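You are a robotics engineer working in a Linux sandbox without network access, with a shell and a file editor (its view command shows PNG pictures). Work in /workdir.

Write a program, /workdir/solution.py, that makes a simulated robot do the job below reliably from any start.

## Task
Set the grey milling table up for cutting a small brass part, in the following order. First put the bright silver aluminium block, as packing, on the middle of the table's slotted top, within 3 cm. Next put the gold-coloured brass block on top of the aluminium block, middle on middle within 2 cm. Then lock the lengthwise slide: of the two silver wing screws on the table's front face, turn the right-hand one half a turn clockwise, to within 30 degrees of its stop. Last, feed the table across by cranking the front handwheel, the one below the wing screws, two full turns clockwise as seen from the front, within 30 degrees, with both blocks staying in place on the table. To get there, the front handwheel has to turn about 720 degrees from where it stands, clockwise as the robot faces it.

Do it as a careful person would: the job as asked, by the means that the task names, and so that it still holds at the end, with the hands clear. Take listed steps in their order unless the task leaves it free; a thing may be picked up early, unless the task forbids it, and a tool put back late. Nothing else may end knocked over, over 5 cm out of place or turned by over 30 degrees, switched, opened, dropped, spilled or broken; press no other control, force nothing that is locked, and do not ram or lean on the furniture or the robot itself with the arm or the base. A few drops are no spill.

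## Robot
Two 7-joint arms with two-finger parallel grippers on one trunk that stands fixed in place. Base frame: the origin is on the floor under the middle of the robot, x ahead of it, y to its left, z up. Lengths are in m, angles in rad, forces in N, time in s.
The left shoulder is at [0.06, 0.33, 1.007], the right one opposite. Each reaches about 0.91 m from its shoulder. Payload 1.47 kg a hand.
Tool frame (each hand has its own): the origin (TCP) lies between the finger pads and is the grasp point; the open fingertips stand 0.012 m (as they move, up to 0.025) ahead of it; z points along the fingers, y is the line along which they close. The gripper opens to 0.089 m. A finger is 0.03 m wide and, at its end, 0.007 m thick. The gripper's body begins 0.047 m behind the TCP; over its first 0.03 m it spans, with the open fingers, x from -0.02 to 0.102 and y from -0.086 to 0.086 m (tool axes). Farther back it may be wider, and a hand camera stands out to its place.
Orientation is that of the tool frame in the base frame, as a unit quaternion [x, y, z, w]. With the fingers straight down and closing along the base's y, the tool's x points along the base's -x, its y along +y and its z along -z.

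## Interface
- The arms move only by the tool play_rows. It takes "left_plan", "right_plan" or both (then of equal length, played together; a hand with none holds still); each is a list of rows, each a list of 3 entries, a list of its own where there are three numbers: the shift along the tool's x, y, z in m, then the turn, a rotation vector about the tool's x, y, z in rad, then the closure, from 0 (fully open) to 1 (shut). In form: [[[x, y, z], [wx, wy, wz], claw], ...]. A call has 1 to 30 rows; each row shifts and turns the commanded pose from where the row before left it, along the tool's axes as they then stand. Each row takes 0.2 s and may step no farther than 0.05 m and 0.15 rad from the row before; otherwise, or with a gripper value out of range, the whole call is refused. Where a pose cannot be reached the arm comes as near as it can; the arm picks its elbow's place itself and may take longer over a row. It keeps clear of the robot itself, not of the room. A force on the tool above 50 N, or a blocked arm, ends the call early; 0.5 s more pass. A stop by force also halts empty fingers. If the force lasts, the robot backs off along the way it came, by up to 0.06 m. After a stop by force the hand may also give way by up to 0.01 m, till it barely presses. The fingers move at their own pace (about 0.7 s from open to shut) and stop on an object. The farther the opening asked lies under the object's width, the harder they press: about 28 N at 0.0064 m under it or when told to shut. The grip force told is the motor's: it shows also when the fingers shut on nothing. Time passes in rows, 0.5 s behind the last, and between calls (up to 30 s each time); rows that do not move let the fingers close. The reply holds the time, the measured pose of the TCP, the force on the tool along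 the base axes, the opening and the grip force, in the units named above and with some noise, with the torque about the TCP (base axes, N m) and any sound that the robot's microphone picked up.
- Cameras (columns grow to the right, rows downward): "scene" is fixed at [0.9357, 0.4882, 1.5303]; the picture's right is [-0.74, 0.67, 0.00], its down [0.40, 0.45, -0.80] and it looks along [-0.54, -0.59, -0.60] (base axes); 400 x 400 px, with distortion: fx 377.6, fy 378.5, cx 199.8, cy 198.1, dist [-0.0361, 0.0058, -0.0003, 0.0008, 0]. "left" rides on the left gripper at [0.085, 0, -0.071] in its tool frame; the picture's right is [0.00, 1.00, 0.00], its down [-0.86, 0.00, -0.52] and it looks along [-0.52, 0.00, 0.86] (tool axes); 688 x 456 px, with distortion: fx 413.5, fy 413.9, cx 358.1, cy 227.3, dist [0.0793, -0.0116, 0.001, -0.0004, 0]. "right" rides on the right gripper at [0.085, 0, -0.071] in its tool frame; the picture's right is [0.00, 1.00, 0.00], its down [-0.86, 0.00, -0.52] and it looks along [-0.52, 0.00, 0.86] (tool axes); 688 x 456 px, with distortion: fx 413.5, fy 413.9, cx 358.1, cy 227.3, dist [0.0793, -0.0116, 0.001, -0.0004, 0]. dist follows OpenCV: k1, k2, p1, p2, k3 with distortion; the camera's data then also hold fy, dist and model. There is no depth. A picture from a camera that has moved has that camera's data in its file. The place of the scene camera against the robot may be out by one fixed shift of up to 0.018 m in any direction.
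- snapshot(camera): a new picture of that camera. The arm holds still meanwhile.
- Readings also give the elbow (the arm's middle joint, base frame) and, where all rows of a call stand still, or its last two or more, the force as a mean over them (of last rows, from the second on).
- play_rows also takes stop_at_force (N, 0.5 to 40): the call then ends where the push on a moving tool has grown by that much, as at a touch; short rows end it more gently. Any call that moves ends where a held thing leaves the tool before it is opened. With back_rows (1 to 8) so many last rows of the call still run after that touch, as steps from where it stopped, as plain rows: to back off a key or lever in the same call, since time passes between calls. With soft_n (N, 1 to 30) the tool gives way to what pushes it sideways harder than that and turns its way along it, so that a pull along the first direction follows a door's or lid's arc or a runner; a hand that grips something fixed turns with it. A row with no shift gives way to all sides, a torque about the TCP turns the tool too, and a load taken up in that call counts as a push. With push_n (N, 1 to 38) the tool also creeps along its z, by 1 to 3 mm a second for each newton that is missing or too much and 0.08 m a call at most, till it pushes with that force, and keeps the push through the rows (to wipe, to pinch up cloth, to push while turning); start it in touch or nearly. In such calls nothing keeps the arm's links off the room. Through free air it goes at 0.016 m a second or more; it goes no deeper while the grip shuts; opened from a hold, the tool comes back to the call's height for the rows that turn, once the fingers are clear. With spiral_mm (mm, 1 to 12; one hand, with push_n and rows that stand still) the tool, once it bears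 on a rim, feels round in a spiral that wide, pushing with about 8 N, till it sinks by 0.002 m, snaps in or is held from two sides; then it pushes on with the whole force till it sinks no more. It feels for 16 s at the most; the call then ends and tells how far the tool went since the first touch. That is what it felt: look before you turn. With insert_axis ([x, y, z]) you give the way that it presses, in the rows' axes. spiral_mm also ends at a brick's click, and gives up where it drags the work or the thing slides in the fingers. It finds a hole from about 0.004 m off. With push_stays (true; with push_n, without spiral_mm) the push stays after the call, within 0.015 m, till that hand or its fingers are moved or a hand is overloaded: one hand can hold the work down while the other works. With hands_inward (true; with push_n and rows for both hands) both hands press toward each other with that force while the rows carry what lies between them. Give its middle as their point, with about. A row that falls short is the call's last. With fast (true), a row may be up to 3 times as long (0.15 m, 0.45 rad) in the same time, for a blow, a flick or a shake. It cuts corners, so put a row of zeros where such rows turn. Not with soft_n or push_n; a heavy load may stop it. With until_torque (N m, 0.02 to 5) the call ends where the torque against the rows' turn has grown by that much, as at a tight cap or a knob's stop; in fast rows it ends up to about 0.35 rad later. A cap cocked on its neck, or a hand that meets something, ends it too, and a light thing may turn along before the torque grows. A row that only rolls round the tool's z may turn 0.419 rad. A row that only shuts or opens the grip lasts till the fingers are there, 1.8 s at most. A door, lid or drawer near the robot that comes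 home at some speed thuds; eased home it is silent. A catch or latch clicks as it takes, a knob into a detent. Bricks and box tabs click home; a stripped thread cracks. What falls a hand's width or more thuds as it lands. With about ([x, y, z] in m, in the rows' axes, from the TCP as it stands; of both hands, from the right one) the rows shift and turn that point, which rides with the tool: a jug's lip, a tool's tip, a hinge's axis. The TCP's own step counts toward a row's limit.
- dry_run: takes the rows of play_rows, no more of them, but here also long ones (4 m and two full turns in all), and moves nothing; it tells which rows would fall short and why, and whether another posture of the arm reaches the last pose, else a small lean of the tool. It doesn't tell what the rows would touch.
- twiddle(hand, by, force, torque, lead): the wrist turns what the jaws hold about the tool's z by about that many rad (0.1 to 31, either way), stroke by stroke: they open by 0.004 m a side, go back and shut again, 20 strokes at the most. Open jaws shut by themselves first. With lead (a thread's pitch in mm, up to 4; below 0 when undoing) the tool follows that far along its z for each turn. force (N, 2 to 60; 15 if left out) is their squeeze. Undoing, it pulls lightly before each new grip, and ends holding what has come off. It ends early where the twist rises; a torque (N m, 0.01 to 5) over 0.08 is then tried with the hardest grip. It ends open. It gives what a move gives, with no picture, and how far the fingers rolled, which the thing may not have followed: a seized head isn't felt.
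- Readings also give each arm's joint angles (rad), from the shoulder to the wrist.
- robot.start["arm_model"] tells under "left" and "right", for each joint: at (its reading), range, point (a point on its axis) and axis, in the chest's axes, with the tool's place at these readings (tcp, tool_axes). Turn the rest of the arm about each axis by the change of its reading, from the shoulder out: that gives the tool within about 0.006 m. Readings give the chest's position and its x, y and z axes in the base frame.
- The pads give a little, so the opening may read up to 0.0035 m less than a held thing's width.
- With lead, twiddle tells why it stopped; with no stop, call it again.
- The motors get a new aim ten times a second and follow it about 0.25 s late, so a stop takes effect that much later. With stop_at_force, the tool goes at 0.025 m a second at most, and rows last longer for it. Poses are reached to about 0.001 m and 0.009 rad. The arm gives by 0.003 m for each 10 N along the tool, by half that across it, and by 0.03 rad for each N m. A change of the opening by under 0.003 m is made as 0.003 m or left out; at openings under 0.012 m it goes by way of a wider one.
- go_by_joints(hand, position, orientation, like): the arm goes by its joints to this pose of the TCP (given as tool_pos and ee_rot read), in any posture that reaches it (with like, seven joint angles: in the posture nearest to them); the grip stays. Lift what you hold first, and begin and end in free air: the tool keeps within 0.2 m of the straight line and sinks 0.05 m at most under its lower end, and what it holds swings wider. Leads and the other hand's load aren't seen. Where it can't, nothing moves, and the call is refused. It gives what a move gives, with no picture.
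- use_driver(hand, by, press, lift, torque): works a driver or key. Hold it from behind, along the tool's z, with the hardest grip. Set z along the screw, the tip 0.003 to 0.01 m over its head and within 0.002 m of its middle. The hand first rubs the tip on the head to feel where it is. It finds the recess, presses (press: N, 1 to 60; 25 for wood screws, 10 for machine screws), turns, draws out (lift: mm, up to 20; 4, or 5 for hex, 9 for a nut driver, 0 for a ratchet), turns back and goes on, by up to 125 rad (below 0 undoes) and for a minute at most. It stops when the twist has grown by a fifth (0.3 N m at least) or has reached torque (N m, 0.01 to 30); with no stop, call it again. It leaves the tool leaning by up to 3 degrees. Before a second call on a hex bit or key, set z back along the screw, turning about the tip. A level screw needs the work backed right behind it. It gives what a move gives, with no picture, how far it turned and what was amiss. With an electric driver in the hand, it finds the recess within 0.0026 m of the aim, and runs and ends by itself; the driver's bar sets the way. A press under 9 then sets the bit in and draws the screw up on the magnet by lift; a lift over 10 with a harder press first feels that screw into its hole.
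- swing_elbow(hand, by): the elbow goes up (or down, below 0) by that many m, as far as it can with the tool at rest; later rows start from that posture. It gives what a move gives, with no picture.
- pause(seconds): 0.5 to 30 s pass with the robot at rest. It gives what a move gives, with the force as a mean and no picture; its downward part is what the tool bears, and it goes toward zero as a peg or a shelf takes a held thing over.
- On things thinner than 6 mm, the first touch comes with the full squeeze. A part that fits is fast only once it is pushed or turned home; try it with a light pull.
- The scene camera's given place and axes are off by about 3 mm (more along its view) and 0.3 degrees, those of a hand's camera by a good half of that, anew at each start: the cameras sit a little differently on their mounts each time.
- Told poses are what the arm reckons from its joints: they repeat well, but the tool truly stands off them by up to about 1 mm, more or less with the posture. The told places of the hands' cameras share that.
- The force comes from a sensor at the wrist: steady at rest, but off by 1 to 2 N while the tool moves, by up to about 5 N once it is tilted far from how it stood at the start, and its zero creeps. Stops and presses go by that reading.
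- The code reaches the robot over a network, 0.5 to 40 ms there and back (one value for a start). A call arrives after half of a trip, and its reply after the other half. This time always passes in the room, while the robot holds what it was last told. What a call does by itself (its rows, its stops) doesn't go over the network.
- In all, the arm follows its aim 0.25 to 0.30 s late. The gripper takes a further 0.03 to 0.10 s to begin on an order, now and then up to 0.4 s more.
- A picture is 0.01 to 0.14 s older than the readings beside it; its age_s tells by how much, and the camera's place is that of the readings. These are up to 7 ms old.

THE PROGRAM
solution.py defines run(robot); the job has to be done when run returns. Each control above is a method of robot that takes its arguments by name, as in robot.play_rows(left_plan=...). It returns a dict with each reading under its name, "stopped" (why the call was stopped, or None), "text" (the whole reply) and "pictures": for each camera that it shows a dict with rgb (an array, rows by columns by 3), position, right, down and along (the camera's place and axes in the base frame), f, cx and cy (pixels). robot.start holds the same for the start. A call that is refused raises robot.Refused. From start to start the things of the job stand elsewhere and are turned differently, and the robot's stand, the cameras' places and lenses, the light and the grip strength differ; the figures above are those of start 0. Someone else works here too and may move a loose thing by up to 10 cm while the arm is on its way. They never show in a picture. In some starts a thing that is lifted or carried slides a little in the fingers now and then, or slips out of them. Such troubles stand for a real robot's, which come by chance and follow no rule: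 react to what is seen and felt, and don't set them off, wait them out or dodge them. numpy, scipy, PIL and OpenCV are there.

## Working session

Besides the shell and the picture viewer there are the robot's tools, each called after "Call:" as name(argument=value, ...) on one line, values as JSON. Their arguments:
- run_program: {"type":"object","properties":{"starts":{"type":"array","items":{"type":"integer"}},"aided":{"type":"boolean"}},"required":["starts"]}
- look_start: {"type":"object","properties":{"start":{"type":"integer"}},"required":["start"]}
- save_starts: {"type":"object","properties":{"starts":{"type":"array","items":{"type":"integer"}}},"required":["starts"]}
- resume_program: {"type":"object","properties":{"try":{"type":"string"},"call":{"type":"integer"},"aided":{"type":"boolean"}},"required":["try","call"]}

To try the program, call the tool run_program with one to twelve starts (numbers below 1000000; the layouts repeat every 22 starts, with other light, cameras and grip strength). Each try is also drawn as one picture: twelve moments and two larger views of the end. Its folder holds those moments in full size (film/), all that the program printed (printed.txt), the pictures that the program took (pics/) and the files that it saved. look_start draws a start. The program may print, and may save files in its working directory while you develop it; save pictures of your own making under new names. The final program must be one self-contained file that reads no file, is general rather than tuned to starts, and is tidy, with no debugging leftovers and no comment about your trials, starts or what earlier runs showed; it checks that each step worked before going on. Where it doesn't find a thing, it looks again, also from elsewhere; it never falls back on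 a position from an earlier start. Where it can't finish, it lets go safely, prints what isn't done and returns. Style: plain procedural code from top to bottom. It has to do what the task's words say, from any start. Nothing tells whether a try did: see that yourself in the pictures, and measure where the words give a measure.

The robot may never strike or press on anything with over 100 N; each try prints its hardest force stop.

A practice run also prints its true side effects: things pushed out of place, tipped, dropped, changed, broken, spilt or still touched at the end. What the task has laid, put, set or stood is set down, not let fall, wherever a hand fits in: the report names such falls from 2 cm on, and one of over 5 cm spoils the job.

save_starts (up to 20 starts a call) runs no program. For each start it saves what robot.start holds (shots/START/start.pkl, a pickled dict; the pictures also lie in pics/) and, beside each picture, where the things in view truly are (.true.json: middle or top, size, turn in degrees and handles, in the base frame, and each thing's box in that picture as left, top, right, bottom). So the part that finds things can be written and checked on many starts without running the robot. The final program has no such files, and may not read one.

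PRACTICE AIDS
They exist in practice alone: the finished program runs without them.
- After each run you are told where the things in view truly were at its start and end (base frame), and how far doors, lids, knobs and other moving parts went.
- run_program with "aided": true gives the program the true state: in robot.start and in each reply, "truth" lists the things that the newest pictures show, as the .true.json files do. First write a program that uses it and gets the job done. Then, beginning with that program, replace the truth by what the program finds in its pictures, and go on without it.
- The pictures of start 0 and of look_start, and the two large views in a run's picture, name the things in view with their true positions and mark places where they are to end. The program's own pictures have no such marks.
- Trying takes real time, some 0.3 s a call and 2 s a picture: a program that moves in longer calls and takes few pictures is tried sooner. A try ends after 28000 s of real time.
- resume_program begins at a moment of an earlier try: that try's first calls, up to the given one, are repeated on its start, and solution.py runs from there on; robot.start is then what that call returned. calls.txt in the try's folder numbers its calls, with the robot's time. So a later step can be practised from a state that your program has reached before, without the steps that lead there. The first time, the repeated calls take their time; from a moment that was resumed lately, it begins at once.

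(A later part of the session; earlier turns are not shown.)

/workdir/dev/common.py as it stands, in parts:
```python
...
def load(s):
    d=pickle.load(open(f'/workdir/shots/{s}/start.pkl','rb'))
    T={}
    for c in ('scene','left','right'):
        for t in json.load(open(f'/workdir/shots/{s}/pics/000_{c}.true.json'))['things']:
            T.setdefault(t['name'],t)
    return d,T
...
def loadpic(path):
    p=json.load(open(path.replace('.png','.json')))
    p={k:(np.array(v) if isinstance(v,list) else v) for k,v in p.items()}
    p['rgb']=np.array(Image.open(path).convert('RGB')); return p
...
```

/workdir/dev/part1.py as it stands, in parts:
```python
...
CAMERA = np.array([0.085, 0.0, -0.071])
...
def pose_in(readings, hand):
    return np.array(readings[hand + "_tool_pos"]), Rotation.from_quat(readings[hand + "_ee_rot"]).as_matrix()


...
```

```bash
cd /workdir && cat dev/part2.py
```

```text
# ---------------------------------------------------------------- moving

def leaning(yaw, tilt):
    """The fingers point down, tilted towards the direction yaw, with the camera on top."""
    return turned(Z, yaw) @ turned(Y, -tilt) @ np.diag([1.0, -1.0, -1.0])


def coned(slant, roll):
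    """The fingers point at the machine's front, slanted off its normal; the hand lies towards spoke(roll)."""
    sine, cosine = np.sin(np.radians(slant)), np.cos(np.radians(slant))
    ahead, top = cosine * X - sine * spoke(roll), sine * X + cosine * spoke(roll)
    return np.stack([top, np.cross(ahead, top), ahead], 1)


def facing(target, rotation, distance):
    """The pose from which the hand's camera has the target at this distance."""
    return target - rotation @ (CAMERA + distance * SIGHT), rotation


def drawn_back(pose, distance):
    return pose[0] - distance * pose[1][:, 2], pose[1]


def raised(pose, height):
    return pose[0] + height * Z, pose[1]


def bearing(hand, point):
    """The direction from the hand's shoulder to the point."""
    offset = point - SHOULDERS[hand]
    return np.degrees(np.arctan2(offset[1], offset[0]))


def pose_of(job, hand):
    return pose_in(job["readings"], hand)


def width_of(job, hand):
    return job["readings"][hand + "_gripper_width"]


def play(job, hand, rows, **options):
    """Play rows of (shift, turn) with the hand's present opening; False if they were stopped."""
    claw = float(np.clip(1 - job["opening"][hand] / FULL_OPENING, 0, 1))
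    plan = [[list(map(float, shift)), list(map(float, turn)), claw] for shift, turn in rows]
    for first in range(0, len(plan), 30):
        job["readings"] = job["robot"].play_rows(**{hand + "_plan": plan[first:first + 30]}, **options)
        if job["readings"]["stopped"]:
            return False
    return True


def move(job, hand, poses, start=None, step=0.04, swing=0.13, **options):
    """Go through the poses in straight lines; False if stopped. A hand under load stands off its
    commanded pose, so there the caller gives that pose as start."""
    position, rotation = start or pose_of(job, hand)
    rows = []
    for goal, orientation in poses:
        turn = Rotation.from_matrix(rotation.T @ orientation).as_rotvec()
        count = int(max(np.linalg.norm(goal - position) / step, np.linalg.norm(turn) / swing)) + 1
        for _ in range(count):
            rows.append((rotation.T @ (goal - position) / count, turn / count))
            rotation = rotation @ Rotation.from_rotvec(turn / count).as_matrix()
        position = goal
    return play(job, hand, rows, **options)


def is_at(job, hand, pose, tolerance):
    position, rotation = pose_of(job, hand)
    return (np.linalg.norm(position - pose[0]) < tolerance
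            and Rotation.from_matrix(rotation.T @ pose[1]).magnitude() < 0.06)


def go(job, hand, poses):
    """A move through free air; True if the hand got there."""
    if not move(job, hand, poses):
        raise RuntimeError(f"the {hand} arm was stopped on its way: {job['readings']['stopped']}")
    return is_at(job, hand, poses[-1], 0.01)


def travel(job, hand, pose):
    """Go to the pose by way of a height that clears the machine and the blocks on it."""
    height = job["machine"][hand][2] + 0.11
    here = pose_of(job, hand)
    over = [raised(end, height - end[0][2]) for end in (here, pose) if end[0][2] < height - 0.005]
    return go(job, hand, over + [pose])


def take_posture(job, hand, pose):
    """Go by the joints to a pose close by, so that the arm is not left with its wrist straight or bent back."""
    try:
        job["readings"] = job["robot"].go_by_joints(hand=hand, position=pose[0].tolist(), like=POSTURES[hand],
                                                    orientation=Rotation.from_matrix(pose[1]).as_quat().tolist())
    except job["robot"].Refused:
        return False
    return is_at(job, hand, pose, 0.01)


def line_up(job, hand, pose):
    """Take out what error is left at a pose."""
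    for _ in range(2):
        if not is_at(job, hand, pose, 0.0007):
            go(job, hand, [pose])


def set_fingers(job, hand, opening):
    """Open or shut the fingers where the hand stands; returns the opening that they reach."""
    job["opening"][hand] = opening
    play(job, hand, [(np.zeros(3), np.zeros(3))] * 2)
    return width_of(job, hand)


def back_out(job, hand, opening, distance):
    set_fingers(job, hand, opening)
    move(job, hand, [drawn_back(pose_of(job, hand), distance)], step=0.015)


def look(job, hand):
    """A new view, as the camera's nominal place on its mount gives it."""
    picture = job["robot"].snapshot(camera=hand)["pictures"][hand]
    return make_view(hand, picture, job["readings"])


def corrected(job, views):
    return [remounted(view, job["mount"][view["hand"]]) for view in views]


def look_from(job, hand, poses):
    job["opening"][hand] = FULL_OPENING
    views = []
    for pose in poses:
        travel(job, hand, pose)
        views.append(look(job, hand))
    return views


def update_machine(job, hand, views, slack=1e-5):
    """Measure the machine anew from one hand's views; True if its edges were found."""
    machine, mount, share = fit_machine(views, job["machine"][hand], job["mount"][hand], slack)
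    if share > 0.6:
        job["machine"][hand], job["mount"][hand] = machine, mount
    return share > 0.6


def park(job, hand):
    travel(job, hand, (PARKING[hand], leaning(0, 40)))


def ready_hands(job):
    """Part the hands and roll each the way its wrist allows, so that its camera is on top."""
    for hand, side in (("left", 1), ("right", -1)):
        halfway = PARKING[hand] * [1, 0.75, 1], leaning(-90 * side, 0)
        if not go(job, hand, [halfway, (PARKING[hand], leaning(0, 40))]):
            raise RuntimeError(f"the {hand} hand could not turn round")


def find_machine(job, first_views):
    """Find the machine, and set the right camera's error on its mount against it."""
    views = list(first_views.values())
    for place, yaw in (([0.42, -0.10, 1.20], 10), ([0.36, -0.25, 1.27], 0), ([0.36, 0.05, 1.27], 25)):
        go(job, "right", [(np.array(place), leaning(yaw, 55))])
        views.append(look(job, "right"))
        job["machine"]["right"] = guess_machine(views)
        own = [view for view in views if view["hand"] == "right"]
        if update_machine(job, "right", own, 0.001):
            own += look_from(job, "right", table_poses(job["machine"]["right"][:3]))
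            if update_machine(job, "right", own, 0.001):
                job["machine"]["left"] = job["machine"]["right"]
                return
    raise RuntimeError("the milling table was not found")


# ---------------------------------------------------------------- stacking the blocks

def table_poses(middle):
    yaw = bearing("right", middle)
    return [facing(middle, leaning(yaw - 25, 48), 0.30), facing(middle, leaning(yaw + 18, 52), 0.28)]


def rests_for(name, on_top):
    """What may bear a block that is on top of the table, or down in front of the machine."""
    if not on_top:
        return [(BENCH_TOP, 0.0), (BOARD_TOP, 0.0)]
    return [(0.0, size[2]) for size in ways_to_lie("aluminium")[:2] if name == "brass"] + [(0.0, 0.0)]


def search_area(job, area):
    """Note which blocks an area holds. The brass one comes first, as it may lie on the other."""
    machine, blocks = job["machine"]["right"], job["blocks"]
    middle, on_top = on_table(machine, AREAS[area]), AREAS[area][2] == 0
    if on_top:
        views = look_from(job, "right", table_poses(middle))
        update_machine(job, "right", views)
    else:
        yaw = np.clip(bearing("right", middle), 5, 30)
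        views = look_from(job, "right", [facing(middle, leaning(yaw - 27, 36), 0.34), facing(middle, leaning(yaw + 6, 52), 0.36)])
    views, machine = corrected(job, views), job["machine"]["right"]
    job["searched"].add(area)
    for name in ("brass", "aluminium"):
        brass = blocks.get("brass")
        if name in blocks:
            continue
        if brass and on_top and foot_of(brass)[2] > machine[2] + 0.01:
            block = find_packing(views, brass, foot_of(brass)[2] - machine[2])
        else:
            block = find_block(without(views, brass) if brass else views, machine, name, middle, 0.21, rests_for(name, on_top))
        if block:
            blocks[name] = block


def forget_blocks(job):
    job["blocks"].clear()
    job["searched"].clear()


def locate(job, name, first_area):
    """The block as last seen; if that is not known, look in one area first, and then all round."""
    for area in (first_area, *AREAS):
        if name not in job["blocks"] and area not in job["searched"]:
            search_area(job, area)
    if name not in job["blocks"]:
        raise RuntimeError(f"the {name} block was not found")
    return job["blocks"][name]


def foot_of(block):
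    return block["centre"] - block["size"][2] / 2 * Z


def clearance(job, block, pose, opening):
    """The least distance of the hand from the machine and the other block, on its way in to the pose."""
    boxes = HAND_BOXES + [np.multiply(box, [1, side, 1]) for box in finger_boxes(opening) for side in (1, -1)]
    hand = np.vstack([box_points(*box, 5) for box in boxes]) @ pose[1].T
    points = np.vstack([drawn_back(pose, distance)[0] + hand for distance in (0, 0.015, 0.03, 0.05, 0.07)])
    machine = job["machine"]["right"]
    solids = [(on_table(machine, np.add(low, high) / 2), machine[3], np.subtract(high, low)) for low, high in SOLIDS]
    solids += [(b["centre"], b["yaw"], b["size"]) for b in job["blocks"].values() if b["name"] != block["name"]]
    gaps = [np.max(np.abs((points - centre) @ turned(Z, yaw)) - size / 2, 1).min() for centre, yaw, size in solids]
    return min(gaps)


def holding_pose(foot, yaw, width, shift):
    """The hand's pose when it holds a block that stands at foot; its pads end just above that level."""
    rotation = leaning(yaw, 45)
    lowest = rotation @ [-0.016, 0, tip_length(width)]
    return foot + 0.006 * Z + shift * turned(Z, yaw) @ X - lowest, rotation


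def choose_grasp(job, block):
    """The best way to take the block that is not known to fail."""
    options = []
    for quarter, shift, margin in itertools.product(range(4), (0.0, -0.008), (0.022, 0.010)):
        yaw, width = wrapped(block["yaw"] + 90 * quarter), block["size"][1 - quarter % 2]
        awkward = abs(yaw - bearing("right", block["centre"]))
        if awkward < 75:
            grasp = {"yaw": yaw, "width": width, "shift": shift, "opening": width + margin}
            grasp["pose"] = holding_pose(foot_of(block), yaw, width, shift)
            crowding = max(0.0, 0.0035 - clearance(job, block, grasp["pose"], grasp["opening"]))
            failures = sum(np.linalg.norm(grasp["pose"][0] - position) < 0.006 and abs(opening - grasp["opening"]) < 0.005
                           for position, opening in job["failed_grasps"])
            cost = (awkward / 45) ** 2 + 25 * width - 40 * shift - 40 * margin + 800 * crowding + 3 * failures
            options.append((cost, grasp))
    return min(options, key=lambda option: option[0])[1]


def hover_over(job, grasp):
    """Bring the open hand to where its way in to the grasp begins; True if it got there."""
    hover = drawn_back(grasp["pose"], 0.075)
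    job["opening"]["right"] = grasp["opening"]
    if not is_at(job, "right", hover, 0.03):
        above = raised(hover, max(job["machine"]["right"][2] + 0.16 - hover[0][2], 0.05))
        travel(job, "right", above)
        if take_posture(job, "right", above):
            take_posture(job, "right", hover)
        elif not is_at(job, "right", above, 0.03):
            return False
    return go(job, "right", [hover])


def pick_up(job, block):
    """Take hold of the block after a last look from close by; the grasp, or None if it came to nothing."""
    grasp = choose_grasp(job, block)
    for _ in range(3):
        if not hover_over(job, grasp):
            break
        block = follow_block(corrected(job, [look(job, "right")]), block)
        if not block:
            break
        grasp = choose_grasp(job, block)
        if is_at(job, "right", drawn_back(grasp["pose"], 0.075), 0.005):
            job["opening"]["right"] = grasp["opening"]
            move(job, "right", [drawn_back(grasp["pose"], 0.06), grasp["pose"]], step=0.005, stop_at_force=8)
            if is_at(job, "right", grasp["pose"], 0.007) and abs(set_fingers(job, "right", 0.0) - grasp["width"]) < 0.004:
                return dict(grasp, origin=foot_of(block))
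            back_out(job, "right", grasp["opening"], 0.07)
            break
    job["failed_grasps"].append((grasp["pose"][0], grasp["opening"]))
    return None


def still_holds(job, grasp):
    return abs(width_of(job, "right") - grasp["width"]) < 0.005


def carry(job, grasp, foot, yaw):
    """Lift the block and bring it to 3 cm over foot; True if it got there."""
    here = pose_of(job, "right")
    pose = holding_pose(foot + 0.03 * Z, yaw, grasp["width"], grasp["shift"])
    height = max(here[0][2] + 0.02, pose[0][2], job["machine"]["right"][2] + 0.07)
    move(job, "right", [raised(here, height - here[0][2]), raised(pose, height - pose[0][2]), pose], step=0.025)
    return still_holds(job, grasp) and is_at(job, "right", pose, 0.012)


def set_down(job, grasp):
    """Lower the block until it bears, and let go."""
    over = pose_of(job, "right")
    if move(job, "right", [raised(over, -0.022)], step=0.004, stop_at_force=5):
        move(job, "right", [raised(over, -0.037)], step=0.0015, stop_at_force=4)
    set_fingers(job, "right", grasp["opening"])
    go(job, "right", [raised(drawn_back(pose_of(job, "right"), 0.03), 0.03)])


def transfer(job, block, goal, packing=None):
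    """Move a block so that it stands at goal. If that is on the packing, see first that the packing is
    still there. A block that can't go to its goal is put back."""
    grasp = pick_up(job, block)
    forget_blocks(job)
    if not grasp:
        return
    yaw, clear = bearing("right", goal), True
    if packing:
        clear = carry(job, grasp, goal + 0.005 * Z - 0.12 * turned(Z, yaw) @ X, yaw)
        views = corrected(job, [look(job, "right")])
        clear = clear and convincing(views, refine_block(views, packing, 0.001))
    if clear and carry(job, grasp, goal, yaw):
        set_down(job, grasp)
    elif still_holds(job, grasp):
        if not carry(job, grasp, grasp["origin"], grasp["yaw"]) and still_holds(job, grasp):
            raise RuntimeError("a block could neither be carried to its place nor put back")
        set_down(job, grasp)


def apart(a, b):
    return np.linalg.norm((a - b)[:2])


def stack_blocks(job, first_area):
    """Look, and move one block at a time, until both are seen to lie as asked."""
    forget_blocks(job)
    for _ in range(12):
        aluminium = locate(job, "aluminium", first_area)
        machine, brass = job["machine"]["right"], job["blocks"].get("brass")
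        rest = foot_of(aluminium) + aluminium["size"][2] * Z
        laden = brass and abs(foot_of(brass)[2] - rest[2]) < 0.004 and apart(brass["centre"], rest) < 0.04
        placed = apart(rest, machine[:3]) < (0.025 if laden else 0.015) and abs(foot_of(aluminium)[2] - machine[2]) < 0.004
        if placed and laden and apart(brass["centre"], rest) < 0.013:
            print(f"Blocks stacked: aluminium {1000 * apart(rest, machine[:3]):.0f} mm off the table's middle, "
                  f"brass {1000 * apart(brass['centre'], rest):.0f} mm off the aluminium's.")
            return
        if placed:
            transfer(job, locate(job, "brass", "bench"), rest, aluminium)
        elif laden:
            spare = [on_table(machine, [-0.025, side * 0.12, 0.0]) for side in (-1, 1)]
            transfer(job, brass, max(spare, key=lambda spot: apart(spot, rest)))
        else:
            transfer(job, aluminium, machine[:3])
        first_area = "table"
    raise RuntimeError("the blocks could not be stacked")


# ---------------------------------------------------------------- the wing screw

def screw_poses(machine):
    """Where the left camera sees the screw from the right and from the front."""
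    frame = turned(Z, machine[3])
    return [facing(on_saddle(machine, SCREW + [-0.02, 0.02, 0]), frame @ coned(40, 135), 0.21),
            facing(on_saddle(machine, SCREW + [-0.02, 0.02, 0]), frame @ leaning(0, 76), 0.22)]


def look_at_screw(job):
    views = []
    for pose in screw_poses(job["machine"]["left"]):
        go(job, "left", [pose])
        views.append(look(job, "left"))
    return views


def screw_angle(job, views):
    angle, score = wing_angle(corrected(job, views), job["machine"]["left"])
    if score < 0.55:
        angle, score = wing_angle(corrected(job, views + look_at_screw(job)), job["machine"]["left"])
    if score < 0.55:
        raise RuntimeError("the wings of the right screw were not found")
    return angle


def at_screw(machine, roll, slant, depth, aside):
    """The pose with the fingertips this far before the saddle and aside from the screw's axis."""
    rotation = turned(Z, machine[3]) @ coned(slant, roll)
    return drawn_back((on_saddle(machine, SCREW - depth * X + aside * spoke(roll)), rotation), 0.025)


def stroke(job, wings, last_roll):
    """One grip and turn of the screw, whose wings stand at that angle. The wheel keeps the hand out of
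    the left side, so level wings are taken by their tips, and others by their flats, which bear more."""
    machine = job["machine"]["left"]
    by_tips = wings < 28
    if by_tips:
        hold, first_roll, last_roll, opening = (42, 0.016, 0.0), max(wings + 85, 78), 128, 0.044
    else:
        hold, first_roll = (34, 0.013, -0.005), np.clip(wings + 5, 82, 150)
        opening = 0.022 + 0.018 * abs(np.sin(np.radians(first_roll - wings)))
    pose = at_screw(machine, first_roll, *hold)
    job["opening"]["left"] = opening
    go(job, "left", [drawn_back(pose, 0.045), drawn_back(pose, 0.03)])
    line_up(job, "left", drawn_back(pose, 0.03))
    if move(job, "left", [pose], step=0.004, stop_at_force=10):
        width = set_fingers(job, "left", 0.0)
        if width > 0.016:
            last_roll = 128
        if width > 0.002 and last_roll > first_roll:
            path = [at_screw(machine, roll, *hold) for roll in np.linspace(first_roll, last_roll, 26)[1:]]
            if move(job, "left", path, start=pose, stop_at_force=30) and width < 0.016:
                move(job, "left", [at_screw(machine, last_roll - back, *hold) for back in (5, 10, 14)], start=path[-1])
        opening = width_of(job, "left") + 0.007
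    back_out(job, "left", opening, 0.045)


def lock_slide(job, first_view):
    """Turn the right wing screw clockwise, stroke by stroke, until it is seen to be near its stop."""
    machine = job["machine"]["left"]
    above = facing(on_saddle(machine, SCREW + [0.02, 0.04, 0]), leaning(machine[3], 36), 0.30)
    travel(job, "left", above)
    take_posture(job, "left", above)
    views = [look(job, "left")] + look_at_screw(job)
    if not update_machine(job, "left", [first_view] + views, 0.001):
        raise RuntimeError("the machine's front was not found by the left camera")
    first = wrapped(screw_angle(job, views) - 70, 180) + 70
    done = 0.0
    for attempt in range(5):
        stroke(job, wrapped(first + done - 70, 180) + 70, min(178 + 3 * attempt, first + 200))
        views = look_at_screw(job)
        done += wrapped(screw_angle(job, views) - first - done - 70, 180) + 70
        update_machine(job, "left", views)
        if done >= (158 if attempt < 3 else 153):
            print(f"Right wing screw turned by {done:.0f} degrees.")
            return
    raise RuntimeError(f"the right wing screw turned by only {done:.0f} degrees")


# ---------------------------------------------------------------- the handwheel

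def grip_angle(job):
    """Where the crank's grip stands, from views from above and from the front."""
    machine = job["machine"]["left"]
    views = []
    for tilts, distance in (((30, 68), 0.22), ((42, 56), 0.27)):
        job["opening"]["left"] = FULL_OPENING
        for tilt in tilts:
            go(job, "left", [facing(on_foot(machine, CRANK), leaning(machine[3], tilt), distance)])
            views.append(look(job, "left"))
        angle, score = crank_angle(corrected(job, views), machine)
        if score > 0.45:
            return angle
    raise RuntimeError("the crank of the front wheel was not found")


def at_crank(machine, angle):
    return drawn_back((on_foot(machine, CRANK + CRANK_RADIUS * spoke(angle)), leaning(machine[3], 48)), 0.008)


def wind(job, angle, by):
    """Take the crank's grip at this angle and turn the wheel by so much; how far the hand got with it."""
    machine = job["machine"]["left"]
    pose = at_crank(machine, angle)
    job["opening"]["left"] = 0.036
    go(job, "left", [raised(drawn_back(pose, 0.06), 0.03), drawn_back(pose, 0.04)])
    line_up(job, "left", drawn_back(pose, 0.04))
    done = 0.0
    if move(job, "left", [pose], step=0.005, stop_at_force=10):
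        set_fingers(job, "left", 0.0)
        while abs(by - done) > 0.1 and abs(width_of(job, "left") - 2 * GRIP_RADIUS) < 0.004:
            part = np.clip(by - done, -120, 120)
            path = [at_crank(machine, angle + done + turn) for turn in np.linspace(0, part, 15)[1:]]
            if not move(job, "left", path, start=pose, stop_at_force=30):
                break
            pose, done = path[-1], done + part
    back_out(job, "left", 0.036, 0.07)
    return done


def feed_across(job):
    """Crank the front wheel two turns clockwise, and make up what the pictures show to be missing."""
    first = grip_angle(job)
    done = 0.0
    for _ in range(4):
        done += wind(job, first + done, 720 - done)
        done += wrapped(grip_angle(job) - first - done)
        if abs(done - 720) < 12:
            print(f"Front wheel turned by {done:.0f} degrees.")
            job["machine"]["right"] = job["machine"]["right"] + FEED * np.array([1, 0, 0, 0, -1, 0])
            return
    raise RuntimeError(f"the front wheel turned by {done:.0f} degrees instead of 720")


# ---------------------------------------------------------------- the job

def let_go(job):
    """Set down or release whatever a hand still holds, and lift the hands clear."""
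    for hand in ("left", "right"):
        if job["opening"][hand] == 0.0:
            if hand == "right" and width_of(job, hand) > 0.005:
                move(job, hand, [raised(pose_of(job, hand), -0.2)], step=0.004, stop_at_force=5)
            back_out(job, hand, FULL_OPENING if hand == "right" else width_of(job, hand) + 0.008, 0.045)
        here = pose_of(job, hand)
        if here[0][2] < PARKING[hand][2] - 0.05:
            move(job, hand, [raised(here, 0.1)], step=0.02)


def run(robot):
    job = {"robot": robot, "readings": robot.start, "machine": {}, "searched": set(), "blocks": {}, "failed_grasps": [],
           "opening": {"left": FULL_OPENING, "right": FULL_OPENING},
           "mount": {"left": np.zeros(6), "right": np.zeros(6)}}
    first_views = {hand: make_view(hand, robot.start["pictures"][hand], robot.start) for hand in ("left", "right")}
    to_do = ["stack the blocks", "lock the slide", "feed the table across", "check the blocks"]
    try:
        ready_hands(job)
        find_machine(job, first_views)
        stack_blocks(job, "bench")
        to_do.pop(0)
        park(job, "right")
        lock_slide(job, first_views["left"])
        to_do.pop(0)
        feed_across(job)
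        to_do.pop(0)
        park(job, "left")
        stack_blocks(job, "table")
        park(job, "right")
    except (RuntimeError, robot.Refused) as trouble:
        print(f"Stopped: {trouble}. Not done: {', '.join(to_do)}.")
        let_go(job)
```

```bash
cd /workdir && cat dev/shim.py dev/build.sh dev/sum.py dev/rv.py dev/t8.py dev/common.py dev/mont.py; ls; ls dev; ls tries 2>/dev/null | tail -30
```

```text
# ---- development logging
import time as _time, pickle as _pickle
_LOG=open('log.txt','w'); _T={}
def _log(*a): print(*a,file=_LOG,flush=True)
def _short(x):
    if isinstance(x,dict) and 'centre' in x:
        t=_T.get(x['name']+' block'); e='' if t is None else f" TRUE e{np.round((x['centre']-t['centre'])*1e3,1).tolist()} tilt {t.get('tilt')}"
        return f"{x['name']} {np.round(x['centre'],4).tolist()} yaw {x['yaw']:.0f} h {x['size'][2]} sc {x.get('score',0):.2f}"+e
    if isinstance(x,dict): return str({k:_short(v) for k,v in x.items() if k!='pose'})
    if isinstance(x,tuple): return ' '.join(_short(v) for v in x)
    if isinstance(x,(np.ndarray,float)): return str(np.round(x,4).tolist())
    return str(x)
def _wrap(n):
    f=globals()[n]
    def g(*a,**k):
        t=_time.process_time(); r=f(*a,**k); _log('  >',n,[x for x in a if isinstance(x,str)] or '',_short(r),f'({_time.process_time()-t:.1f}s)'); return r
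    globals()[n]=g
for _n in ('guess_machine','fit_machine','find_block','find_packing','follow_block','choose_grasp','pick_up','wing_angle','crank_angle','wind'): _wrap(_n)
_refine=refine_block
def refine_block(views,block,stride=0.003):
    r=_refine(views,block,stride)
    if stride==0.001: _log('  > refine',_short(r),'share %.2f'%colour_share(views,r))
    return r
class _Proxy:
    def __init__(s,r): s.r=r; s.start=r.start; s.Refused=r.Refused; s.n=0; s.last=r.start; s.truth(r.start); s.dump=[]
    def truth(s,r):
        if isinstance(r.get('truth'),list):
            for t in r['truth']: _T[t['name']]=t
    def play_rows(s,**k):
        r=s.r.play_rows(**k); s.n+=1; s.last=r; h='left' if 'left_plan' in k else 'right'
        extra=[l for l in r['text'].split('\n') if not l.startswith(('t:','left_','right_','right joints','left joints','chest'))]
        _log(s.n,f"t{r['t']}",h[0],len(k[h+'_plan']),'p',r[h+'_tool_pos'],'F',r[h+'_contact_force'],'Tx',r[h+'_ft_torque'][0],'w',r[h+'_gripper_width'],r[h+'_grip_force'],'q',np.round(r[h+'_joint angles'],1).tolist(),(r['stopped'] or '')[:75],[e[:160] for e in extra if e!=r['stopped']] or '')
        return r
    def go_by_joints(s,**k):
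        h=k['hand']
        try: r=s.r.go_by_joints(**k)
        except s.Refused as e: _log('REFUSED',e); raise
        s.n+=1; s.last=r; _log(s.n,f"t{r['t']}",h[0],'joints p',r[h+'_tool_pos'],'want',np.round(k['position'],4).tolist(),'q',np.round(r[h+'_joint angles'],1).tolist(),r['stopped'] or ''); return r
    def snapshot(s,**k):
        r=s.r.snapshot(**k); s.n+=1; s.truth(r); _log(s.n,'snap',k['camera'],{n[:6]:(t.get('now') if 'now' in t else t['centre']) for n,t in _T.items() if n in('aluminium block','brass block','right wing screw','front handwheel')} or '')
        s.dump.append((s.n,k['camera'],{a:b for a,b in s.last.items() if a not in('pictures','truth','arm_model')})); _pickle.dump(s.dump,open('snaps.pkl','wb'))
        return r
_run=run
def run(robot): _run(_Proxy(robot))
#!/bin/bash
cd /workdir; cat dev/part1.py dev/part2.py > dev/full.py
if [ "$1" = final ]; then cp dev/full.py solution.py; else cat dev/full.py dev/shim.py > solution.py; fi
python -m pyflakes dev/full.py 2>/dev/null; python -c "import ast;ast.parse(open('solution.py').read())"
import sys,glob,re
for d in sorted(glob.glob(f'/workdir/runs/{sys.argv[1]}_*')):
    L=open(d+'/log.txt').read().split('\n'); o=[]
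    for l in L:
        m=re.search(r'> (find_block|find_packing|follow_block|refine).*?(None|(brass|aluminium) \[.*sc (\S+)( TRUE e(\[.*?\]))?)',l)
        if m:
            e=max(map(abs,eval(m[6]))) if m[6] else 0
            o.append({'find_block':'F','find_packing':'P','follow_block':'H','refine':'R'}[m[1]]+('-' if m[2]=='None' else m[3][0]+m[4][1:]+(f'(!{e:.0f})' if e>4 else '')))
        m=re.search(r'> (wing|crank)_angle +(\S+) (\S+)',l)
        if m: o.append(f'{m[1][0]}{float(m[2]):.0f}/{float(m[3]):.2f}')
        m=re.search(r'> fit_machine.* (\S+) \(',l)
        if m and float(m[1])<0.8: o.append(f'fit{float(m[1]):.2f}')
        if 'REFUSED' in l or 'reach' in l: o.append('<'+l[:4]+'reach/refused>')
        m=re.match(r"(\d+) t.*\] (.*)\['(.*)'\]",l)
        if m and 'reach' not in l: o.append(f'<{m[1]} {m[3][:60]}>')
        m=re.match(r"(\d+) t.*q \[.*?\] (\w.*)",l)
        if m and 'changed by as much' not in l and 'the force on the tool c' not in l: o.append(f'<{m[1]} {m[2][:70]}>')
    q6=[float(m[1].split(',')[5]) for l in L for m in [re.search(r' q \[(.*?)\]',l)] if m]
    print(d.split('/')[-1],'q6min',min(q6),*o)
"""load the views of a dev run"""
import sys,glob,json,time,pickle,re; sys.path.insert(0,'/workdir/dev')
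from part1 import *
from common import loadpic,save
np.set_printoptions(precision=4,suppress=True,linewidth=200)
def run_views(run):
    d=f'/workdir/runs/{run}'
    snaps=pickle.load(open(d+'/snaps.pkl','rb'))
    fs=[f for f in sorted(glob.glob(d+'/pics/*.png')) if '/000_' not in f]
    out={}
    for (n,hand,r),f in zip(snaps,fs):
        out[n]=make_view(hand,loadpic(f),r); out[n]['file']=f
    return out
def draw(view,block,col=(0,255,0),im=None):
    im=view['rgb'].astype(np.uint8).copy() if im is None else im
    for e in EDGES:
        p=project(view,block_points(block,e)); cv2.line(im,tuple((p[0]*16).astype(int).tolist()),tuple((p[1]*16).astype(int).tolist()),col,1,cv2.LINE_AA,4)
    return im
from rv import *
import part1
def truths(run):
    out={}
    for l in open(f'/workdir/runs/{run}/log.txt'):
        m=re.match(r'(\d+) snap \w+ (\{.*\})',l)
        if m: out[int(m[1])]=eval(m[2])
    return out
def fits(run):
    L=[l for l in open(f'/workdir/runs/{run}/log.txt') if 'fit_machine' in l]
    a,b=re.findall(r'\[.*?\]',L[1]); return np.array(eval(a)),np.array(eval(b))
if __name__=='__main__':
  part1.LIKELY=0.25
  for run in sys.argv[1:]:
    V=run_views(run); T=truths(run); M,e=fits(run); ks=[k for k in V if V[k]['hand']=='right'][:13]
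    pairs=[(a,b) for a,b in zip(ks,ks[1:]) if b==a+2 and (a,b) not in((4,6),(8,10),(12,14))]
    for a,b in pairs:
        vs=[remounted(V[k],e) for k in (a,b)]
        top=vs[0]['position'][0]>M[0]-0.19 and vs[1]['position'][0]>M[0]-0.19
        bench=vs[0]['position'][0]<M[0]-0.25 and vs[1]['position'][2]>1.15 and vs[0]['position'][2]>1.15
        if not(top or bench): continue
        o=f'{run} {a} {"T" if top else "B"}'
        br=None
        for name in ('brass','aluminium'):
            rests=([(0,0.03)]*(name=='brass')+[(0,0)]) if top else [(BENCH_TOP,0),(BOARD_TOP,0)]
            bl=find_block(vs,M,name,M[:3] if top else on_foot(M,[-.19,-.19,0]),0.21,rests)
            t=np.array(T[a]['brass ' if name=='brass' else 'alumin'])
            o+=f' | {name[:2]} '+('-' if not bl else f"{'ok ' if np.linalg.norm(bl['centre']-t)<.006 else 'FALSE '}{bl['score']:.2f} {colour_share(vs,bl):.2f}")
        print(o,flush=True)
import pickle, json, glob, numpy as np
def load(s):
    d=pickle.load(open(f'/workdir/shots/{s}/start.pkl','rb'))
    T={}
    for c in ('scene','left','right'):
        for t in json.load(open(f'/workdir/shots/{s}/pics/000_{c}.true.json'))['things']:
            T.setdefault(t['name'],t)
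    return d,T
import cv2
from PIL import Image
def loadpic(path):
    p=json.load(open(path.replace('.png','.json')))
    p={k:(np.array(v) if isinstance(v,list) else v) for k,v in p.items()}
    p['rgb']=np.array(Image.open(path).convert('RGB')); return p
def project(pic,P):
    P=np.asarray(P,float); d=P-pic['position']
    z=d@pic['along']; x=d@pic['right']/z; y=d@pic['down']/z
    k1,k2,p1,p2,k3=pic['dist']; r2=x*x+y*y; s=1+r2*(k1+r2*(k2+r2*k3))
    u=x*s+2*p1*x*y+p2*(r2+2*x*x); v=y*s+p1*(r2+2*y*y)+2*p2*x*y
    return np.stack([pic['f']*u+pic['cx'],pic['fy']*v+pic['cy']],-1)
def ortho(pic,o,eu,ev,ur,vr,res,grid=0.01):
    us=np.arange(ur[0],ur[1],res*np.sign(ur[1]-ur[0])); vs=np.arange(vr[0],vr[1],res*np.sign(vr[1]-vr[0]))
    P=np.array(o)+us[None,:,None]*np.array(eu)+vs[:,None,None]*np.array(ev)
    uv=project(pic,P).astype(np.float32)
    im=cv2.remap(pic['rgb'],uv[...,0],uv[...,1],cv2.INTER_CUBIC)
    if grid:
        ov=im.copy()
        for k in range(int(np.ceil(min(ur)/grid)),int(max(ur)/grid)+1):
            c=int(round(abs(k*grid-ur[0])/res)); cv2.line(ov,(c,0),(c,len(vs)),(0,255,255),1)
        for k in range(int(np.ceil(min(vr)/grid)),int(max(vr)/grid)+1):
            c=int(round(abs(k*grid-vr[0])/res)); cv2.line(ov,(0,c),(len(us),c),(0,255,255),1)
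        im=cv2.addWeighted(im,0.75,ov,0.25,0)
        for k in range(int(np.ceil(min(ur)/grid)),int(max(ur)/grid)+1):
            c=int(round(abs(k*grid-ur[0])/res)); cv2.putText(im,f'{k*grid*1000:.0f}',(c+1,10),0,0.33,(255,255,0),1)
        for k in range(int(np.ceil(min(vr)/grid)),int(max(vr)/grid)+1):
            c=int(round(abs(k*grid-vr[0])/res)); cv2.putText(im,f'{k*grid*1000:.0f}',(1,c-1),0,0.33,(255,255,0),1)
    return im
def save(ims,path,n=1):
    w=max(i.shape[1] for i in ims); h=max(i.shape[0] for i in ims)
    W=np.zeros((h*((len(ims)+n-1)//n),w*n,3),np.uint8)
    for i,im in enumerate(ims):
        if im.ndim==2: im=np.repeat(im[...,None],3,2)
        W[(i//n)*h:(i//n)*h+im.shape[0],(i%n)*w:(i%n)*w+im.shape[1]]=im
    Image.fromarray(W).save(path)
import sys
from PIL import Image
out=sys.argv[1]; n=int(sys.argv[2]); fs=sys.argv[3:]
ims=[Image.open(f).convert('RGB') for f in fs]
w=max(i.width for i in ims); h=max(i.height for i in ims)
W=Image.new('RGB',(w*n,h*((len(ims)+n-1)//n)))
for i,im in enumerate(ims): W.paste(im,((i%n)*w,(i//n)*h))
W.save(out)
dev
pics
runs
shots
solution.py
start0
view
ba.pkl
ba.py
build.sh
c2.py
clear.py
common.py
full.py
kin.py
lib0.py
mont.py
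o1.py
part1.py
part2.py
rv.py
shim.py
sum.py
t1.py
t10.py
t2.py
t3.py
t5.py
t6.py
t7.py
t8.py
t9.py
vis.py
```

```bash
cd /workdir && ls runs | tr '\n' ' '; echo; python dev/sum.py 017; for d in runs/017_*; do echo $d; grep -E 'guess_machine|fit_machine' $d/log.txt | head -4; done
```

```text
003_start0 004_start0 005_start0 006_start0 007_start0 008_start0 009_start0 010_start17 010_start4 011_start4 012_start1 013_start1 014_start17 014_start2 014_start4 014_start5 014_start7 014_start9 015_start10 015_start11 015_start12 015_start17 015_start3 015_start5 015_start6 015_start8 016_start12 016_start17 017_start101 017_start103 017_start105 017_start107 017_start109 017_start113 017_start118 017_start120 
017_start101 q6min 0.3 F- Fa.79 Ha.79 F- Fa.76 Fb.66 Hb.80 Hb.79 Ra.81 Fb.70 Pa.88 w168/0.86 w44/0.82 w158/0.81 c338/0.76 c336/0.77 Fb.70 Pa.89
017_start103 q6min 0.3 Fb.72 Fa.78 Ha.83 F- Fa.81 Fb.72 Hb.81 Ra.85 Fb.70 Pa.80 w171/0.86 w44/0.82 w158/0.83 c337/0.77 c338/0.76 Fb.70 Pa.80
017_start105 q6min 0.2 Fb.62 Fa.87 Ha.86 F- Fa.76 Fb.63 Hb.82 Hb.81 Ra.86 Fb.69 Pa.79 w171/0.86 w40/0.82 w156/0.80 c338/0.76 c336/0.77 Fb.68 Pa.77
017_start107 q6min 0.2 Fb.73 Fa.77 Ha.81 F- Fa.76 Fb.73 Hb.78 Ra.83 Fb.65 Pa.77 w170/0.85 w42/0.83 w158/0.80 c338/0.77 c338/0.77 Fb.65 Pa.73
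017_start109 q6min 0.4 Fb.63 Fa.61 Ha.85 Ha.85 F- Fa.68 Fb.64 Hb.79 Ra.84 fit0.74 F- F- F- F- F- Fa.58 H- F- F- F- F- F- Fa.55 H- Fb.56 Pa.73 w176/0.86 <100 stopped in row 7 (left hand): the held thing left the tool; the comman> w176/0.82 w30/0.81 w159/0.79 c339/0.77 c335/0.77 fit0.76 Fb.58 Pa.71
017_start113 q6min 0.3 Fb.71 Fa.77 Ha.81 F- Fa.77 Fb.71 Hb.75 Ra.81 Fb.62 Pa.81 w171/0.86 w42/0.83 w156/0.81 c339/0.77 c335/0.77 Fb.61 Pa.83
017_start118 q6min 0.4 Fb.72 Fa.80 Ha.78 F- Fa.76 Fb.72 Hb.79 Ra.80 Fb.69 Pa.85 w170/0.86 w44/0.82 w154/0.81 c337/0.77 c336/0.77 Fb.68 Pa.85
017_start120 q6min 0.4 Fb.73 Fa.77 Ha.85 F- Fa.80 Fb.74 Hb.81 Ra.86 Fb.67 Pa.82 w170/0.86 w34/0.80 w156/0.81 c340/0.77 c339/0.77 Fb.65 Pa.77
runs/017_start101
  > guess_machine  [0.712, 0.048, 1.012, 0.0, 0.0, 0.0] (5.4s)
  > fit_machine  [0.7136, 0.0473, 1.0112, -0.027, 0.0005, 0.0006] [-0.001, 0.0001, 0.0, 0.0011, -0.0004, 0.0025] 0.9395 (0.2s)
  > fit_machine  [0.7143, 0.0473, 1.0097, -0.0285, 0.0001, 0.0001] [-0.0011, 0.0004, 0.0018, 0.0004, -0.001, 0.0023] 0.9176 (0.4s)
  > fit_machine  [0.7138, 0.0475, 1.0096, -0.0214, -0.0, 0.0003] [-0.0011, 0.0004, 0.0018, 0.0004, -0.001, 0.0023] 0.8352 (0.2s)
runs/017_start103
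  > guess_machine  [0.712, 0.048, 1.012, 0.0, 0.0, 0.0] (5.3s)
  > fit_machine  [0.7146, 0.0472, 1.0111, 0.1253, 0.0004, 0.0004] [-0.0002, 0.0003, 0.0, 0.0005, 0.0019, 0.0002] 0.9664 (0.2s)
  > fit_machine  [0.7153, 0.0467, 1.0109, -0.1105, 0.0002, 0.0003] [-0.0012, 0.0003, 0.0004, -0.0001, -0.0002, -0.0027] 0.93 (0.3s)
  > fit_machine  [0.7153, 0.0468, 1.011, -0.0751, 0.0001, 0.0004] [-0.0012, 0.0003, 0.0004, -0.0001, -0.0002, -0.0027] 0.8736 (0.3s)
runs/017_start105
  > guess_machine  [0.752, 0.096, 1.02, 0.0, 0.0, 0.0] (5.6s)
  > fit_machine  [0.7631, 0.097, 1.0099, 0.0381, -0.0, 0.0007] [0.0009, 0.001, -0.0, 0.0003, -0.0003, 0.0] 0.8762 (0.2s)
  > fit_machine  [0.762, 0.0967, 1.0099, -0.0117, 0.0001, 0.0001] [0.0006, 0.0028, 0.0016, -0.0031, -0.0012, -0.0001] 0.9015 (0.4s)
  > fit_machine  [0.7613, 0.0986, 1.0097, 0.0476, -0.0002, -0.0] [-0.0004, 0.0028, 0.0016, -0.0031, -0.0012, -0.0001] 0.8622 (0.3s)
runs/017_start107
  > guess_machine  [0.72, 0.1, 1.004, 0.0, 0.0, 0.0] (5.2s)
  > fit_machine  [0.7141, 0.0974, 1.0104, 0.0305, 0.0005, 0.0005] [0.0016, -0.0008, -0.0, -0.0003, -0.0004, 0.0008] 0.9467 (0.3s)
  > fit_machine  [0.7136, 0.0979, 1.0099, 0.1255, 0.0002, 0.0001] [0.0009, 0.0003, 0.0009, -0.0025, -0.0012, 0.0024] 0.9181 (0.3s)
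  > fit_machine  [0.7138, 0.0981, 1.0096, 0.1261, -0.0, 0.0] [0.0009, 0.0003, 0.0009, -0.0025, -0.0012, 0.0024] 0.863 (0.2s)
runs/017_start109
  > guess_machine  [0.708, 0.0, 1.02, 0.0, 0.0, 0.0] (5.7s)
  > fit_machine  [0.7133, -0.0044, 1.0132, 0.0529, 0.0004, 0.0008] [0.0019, 0.0005, -0.0, 0.0042, -0.0013, 0.0004] 0.9287 (0.3s)
  > fit_machine  [0.7106, -0.0092, 1.0244, -1.4875, 0.0, 0.0004] [0.0007, 0.0022, -0.0122, 0.0002, -0.0065, -0.0219] 0.9066 (0.5s)
  > fit_machine  [0.71, -0.005, 1.0253, -1.2865, -0.0006, 0.0001] [0.0006, 0.0022, -0.0122, 0.0002, -0.0065, -0.0219] 0.8402 (0.2s)
runs/017_start113
  > guess_machine  [0.712, 0.048, 1.012, 0.0, 0.0, 0.0] (5.4s)
  > fit_machine  [0.7114, 0.0485, 1.0151, 0.2466, 0.0008, 0.0006] [0.0008, -0.0014, -0.0001, 0.0014, 0.0014, -0.0001] 0.9551 (0.3s)
  > fit_machine  [0.7146, 0.0479, 1.0107, -0.0904, -0.0, 0.0003] [0.0009, -0.0027, 0.0051, 0.0029, 0.001, -0.0036] 0.8968 (0.5s)
  > fit_machine  [0.714, 0.0483, 1.0107, -0.0488, -0.0003, 0.0004] [0.0009, -0.0027, 0.0051, 0.0029, 0.001, -0.0036] 0.8659 (0.3s)
runs/017_start118
  > guess_machine  [0.708, -0.004, 1.02, 0.0, 0.0, 0.0] (5.5s)
  > fit_machine  [0.7145, -0.004, 1.0155, -0.0766, 0.0008, 0.0004] [0.003, -0.0, -0.0, 0.0008, -0.0003, 0.0013] 0.9606 (0.3s)
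  > fit_machine  [0.7173, -0.0048, 1.0135, -0.4397, -0.0001, 0.0005] [0.0019, -0.0025, 0.0017, 0.0042, -0.0033, -0.0043] 0.9214 (0.4s)
  > fit_machine  [0.7168, -0.0042, 1.0131, -0.3971, -0.0003, 0.0004] [0.0019, -0.0025, 0.0017, 0.0042, -0.0033, -0.0043] 0.8687 (0.1s)
runs/017_start120
  > guess_machine  [0.712, 0.0, 1.012, 0.0, 0.0, 0.0] (5.7s)
  > fit_machine  [0.7148, -0.0018, 1.0121, 0.2211, 0.0005, 0.0006] [0.0002, -0.0016, -0.0, 0.0018, 0.0004, -0.0004] 0.9437 (0.2s)
  > fit_machine  [0.7158, -0.0031, 1.0121, -0.1729, 0.0, 0.0003] [0.0011, -0.0026, 0.0001, 0.0034, 0.0011, -0.0064] 0.9143 (0.5s)
  > fit_machine  [0.7158, -0.0025, 1.0119, -0.1243, -0.0005, 0.0003] [0.0011, -0.0026, 0.0001, 0.0034, 0.0011, -0.0064] 0.868 (0.4s)
```

```bash
cd /workdir && ls runs/017_start109/pics | head -20; cat runs/017_start109/pics/001_right.json 2>/dev/null | head -50; head -30 runs/017_start109/log.txt | cut -c1-260; head -20 runs/017_start109/calls.txt
```

```text
000_left.json
000_left.png
000_right.json
000_right.png
000_scene.json
000_scene.png
006_right.json
006_right.png
009_right.json
009_right.png
011_right.json
011_right.png
013_right.json
013_right.png
016_right.json
016_right.png
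023_right.json
023_right.png
025_right.json
025_right.png
1 t5.9 l 26 p [0.3799, 0.4198, 1.2293] F [-0.4, 0.2, -0.6] Tx -0.01 w 0.0888 0.1 q [-0.2, -0.9, -0.1, 2.3, 0.2, 1.1, -0.4]  
2 t11.7 r 26 p [0.3805, -0.4495, 1.2296] F [0.1, 1.3, 0.3] Tx -0.14 w 0.0888 0.0 q [0.1, -0.9, -0.3, 2.2, -0.1, 1.1, -0.2]  
3 t14.2 r 9 p [0.4208, -0.0998, 1.1993] F [0.2, 1.3, 0.1] Tx -0.11 w 0.0888 0.1 q [0.1, -0.8, 0.5, 2.4, -0.0, 0.6, 0.4]  
4 snap right 
  > guess_machine  [0.708, 0.0, 1.02, 0.0, 0.0, 0.0] (5.7s)
  > fit_machine  [0.7133, -0.0044, 1.0132, 0.0529, 0.0004, 0.0008] [0.0019, 0.0005, -0.0, 0.0042, -0.0013, 0.0004] 0.9287 (0.3s)
5 t22.1 r 5 p [0.5832, -0.0094, 1.1761] F [0.3, 0.9, 0.2] Tx -0.1 w 0.0888 0.0 q [-0.6, -0.0, 1.3, 1.8, -0.7, 0.8, 1.0]  
6 snap right 
7 t24.1 r 6 p [0.6186, -0.0959, 1.1466] F [-0.1, 1.1, -0.6] Tx -0.05 w 0.0888 0.0 q [-0.1, -0.1, 0.4, 2.0, 0.8, 0.5, -1.0]  
8 snap right 
  > fit_machine  [0.7106, -0.0092, 1.0244, -1.4875, 0.0, 0.0004] [0.0007, 0.0022, -0.0122, 0.0002, -0.0065, -0.0219] 0.9066 (0.5s)
9 t27.0 r 9 p [0.4135, -0.1765, 1.116] F [0.1, 1.0, 0.4] Tx -0.11 w 0.0888 0.0 q [-0.4, -1.0, 0.7, 2.4, 0.4, 1.0, 0.2]  
10 snap right 
11 t29.0 r 7 p [0.3584, -0.2592, 1.0965] F [-0.2, 1.4, -0.2] Tx -0.12 w 0.0888 0.1 q [0.0, -1.4, 0.1, 2.9, 0.5, 0.7, -0.5]  
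12 snap right 
  > find_block ['brass'] brass [0.5222, -0.1108, 0.9049] yaw -1 h 0.025 sc 0.63 (1.5s)
  > find_block ['aluminium'] aluminium [0.532, -0.1865, 0.9074] yaw 146 h 0.03 sc 0.61 (5.6s)
  > choose_grasp  {'yaw': '-34.5', 'width': '0.04', 'shift': '0.0', 'opening': '0.062'} (0.0s)
13 t38.7 r 9 p [0.4843, -0.1546, 1.1848] F [0.2, 0.6, 1.0] Tx 0.0 w 0.062 0.0 q [-0.9, -1.0, 1.0, 2.0, 0.3, 1.1, 0.7]  
14 t41.5 r joints p [0.4837, -0.1533, 1.1849] want [0.4835, -0.1532, 1.1844] q [-1.4, 0.4, 2.4, 1.9, -1.1, 1.6, 1.6] 
15 t44.3 r joints p [0.4828, -0.1536, 0.9798] want [0.4835, -0.1532, 0.9799] q [0.1, -0.2, 0.6, 2.4, -0.9, 0.9, 1.8] 
16 t45.1 r 1 p [0.4845, -0.1532, 0.9799] F [0.1, 0.9, 0.7] Tx -0.06 w 0.062 0.0 q [0.1, -0.2, 0.6, 2.4, -0.9, 0.9, 1.8]  
17 snap right 
  > follow_block  aluminium [0.5323, -0.181, 0.9074] yaw 146 h 0.03 sc 0.85 (0.4s)
  > choose_grasp  {'yaw': '-33.9', 'width': '0.04', 'shift': '0.0', 'opening': '0.062'} (0.0s)
18 t46.4 r 1 p [0.4829, -0.1473, 0.9801] F [0.2, 0.8, 0.6] Tx -0.04 w 0.062 0.0 q [0.1, -0.2, 0.6, 2.4, -0.9, 0.9, 1.8]  
19 snap right 
  > follow_block  aluminium [0.5325, -0.1808, 0.9074] yaw 146 h 0.03 sc 0.85 (0.4s)
  > choose_grasp  {'yaw': '-34.188', 'width': '0.04', 'shift': '0.0', 'opening': '0.062'} (0.0s)
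20 t50.6 r 16 p [0.5288, -0.178, 0.9267] F [0.0, 0.9, 0.8] Tx -0.05 w 0.062 0.0 q [-0.0, -0.0, 0.5, 2.3, -1.1, 0.8, 2.0]  
1 5.9 s play_rows
2 11.7 s play_rows
3 14.2 s play_rows
4 14.2 s snapshot
5 22.1 s play_rows
6 22.1 s snapshot
7 24.1 s play_rows
8 24.1 s snapshot
9 27.0 s play_rows
10 27.0 s snapshot
11 29.0 s play_rows
12 29.1 s snapshot
13 38.7 s play_rows
14 41.5 s go_by_joints
15 44.3 s go_by_joints
16 45.1 s play_rows
17 45.1 s snapshot
18 46.4 s play_rows
19 46.4 s snapshot
20 50.6 s play_rows
```

```bash
cd /workdir && cat runs/017_start109/pics/009_right.json; echo; cat > dev/t11.py <<'E'
from rv import *
for run in sys.argv[1:]:
    d=f'/workdir/runs/{run}'
    snaps=pickle.load(open(d+'/snaps.pkl','rb'))
    fs=[f for f in sorted(glob.glob(d+'/pics/*.png')) if '/000_' not in f]
    o=[]
    for (n,hand,r),f in list(zip(snaps,fs))[:7]:
        p=loadpic(f); pos,R=pose_in(r,hand)
        rel=(p['position']-pos)@R-CAMERA
        o.append(f"{n}:{p.get('age_s')} {np.round(rel*1e3,1).tolist()}")
    print(run,*o)
E
python dev/t11.py 017_start101 017_start103 017_start105 017_start109 017_start118
```

```text
{"position": [0.5883, -0.0105, 1.2856], "right": [0.0224, -0.9997, -0.001], "down": [-0.9561, -0.0211, -0.292], "along": [0.2919, 0.0075, -0.9564], "f": 413.5, "cx": 358.1, "cy": 227.3, "fy": 413.9, "dist": [0.0793, -0.0116, 0.001, -0.0004, 0], "model": "radial", "age_s": 0.116}
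017_start101 4:0.035 [-0.8, 0.0, 0.6] 6:0.022 [-0.5, 0.1, 0.9] 8:0.045 [-0.8, -0.1, 0.7] 10:0.02 [-0.4, 0.5, 1.3] 12:0.03 [-0.8, 0.2, 1.2] 17:0.033 [-0.6, 0.3, 0.9] 26:0.03 [-0.6, 0.2, 0.9]
017_start103 4:0.03 [-0.6, 0.0, 1.3] 6:0.047 [-0.4, 0.2, 1.4] 8:0.043 [-0.8, 0.6, 1.1] 10:0.023 [-0.5, 0.1, 1.4] 12:0.036 [-0.5, 0.2, 0.9] 17:0.038 [-0.4, 0.3, 1.0] 26:0.035 [-0.4, 0.3, 1.3]
017_start105 4:0.053 [-0.6, -0.2, 0.6] 6:0.025 [-0.1, -0.1, 0.6] 8:0.03 [-0.6, -0.3, 0.5] 10:0.024 [-0.2, -0.3, 0.9] 12:0.031 [-0.4, -0.4, 0.6] 17:0.038 [-0.4, -0.4, 0.7] 26:0.047 [-0.8, -0.5, 0.4]
017_start109 4:0.126 [-0.5, 0.3, 1.3] 6:0.116 [-0.0, 1.2, 1.7] 8:0.106 [-0.4, 0.2, 1.4] 10:0.123 [-0.1, -0.1, 1.4] 12:0.13 [-0.6, 0.3, 1.3] 17:0.106 [-0.6, -0.2, 1.2] 19:0.127 [-0.5, -0.2, 1.3]
017_start118 4:0.038 [-0.5, 0.3, 1.0] 6:0.035 [-0.6, 0.4, 1.4] 8:0.053 [-0.6, 0.4, 0.9] 10:0.049 [-0.4, 0.7, 1.4] 12:0.05 [-0.7, 0.4, 1.1] 17:0.043 [-0.5, 0.2, 1.0] 26:0.026 [-0.5, 0.5, 0.9]
```

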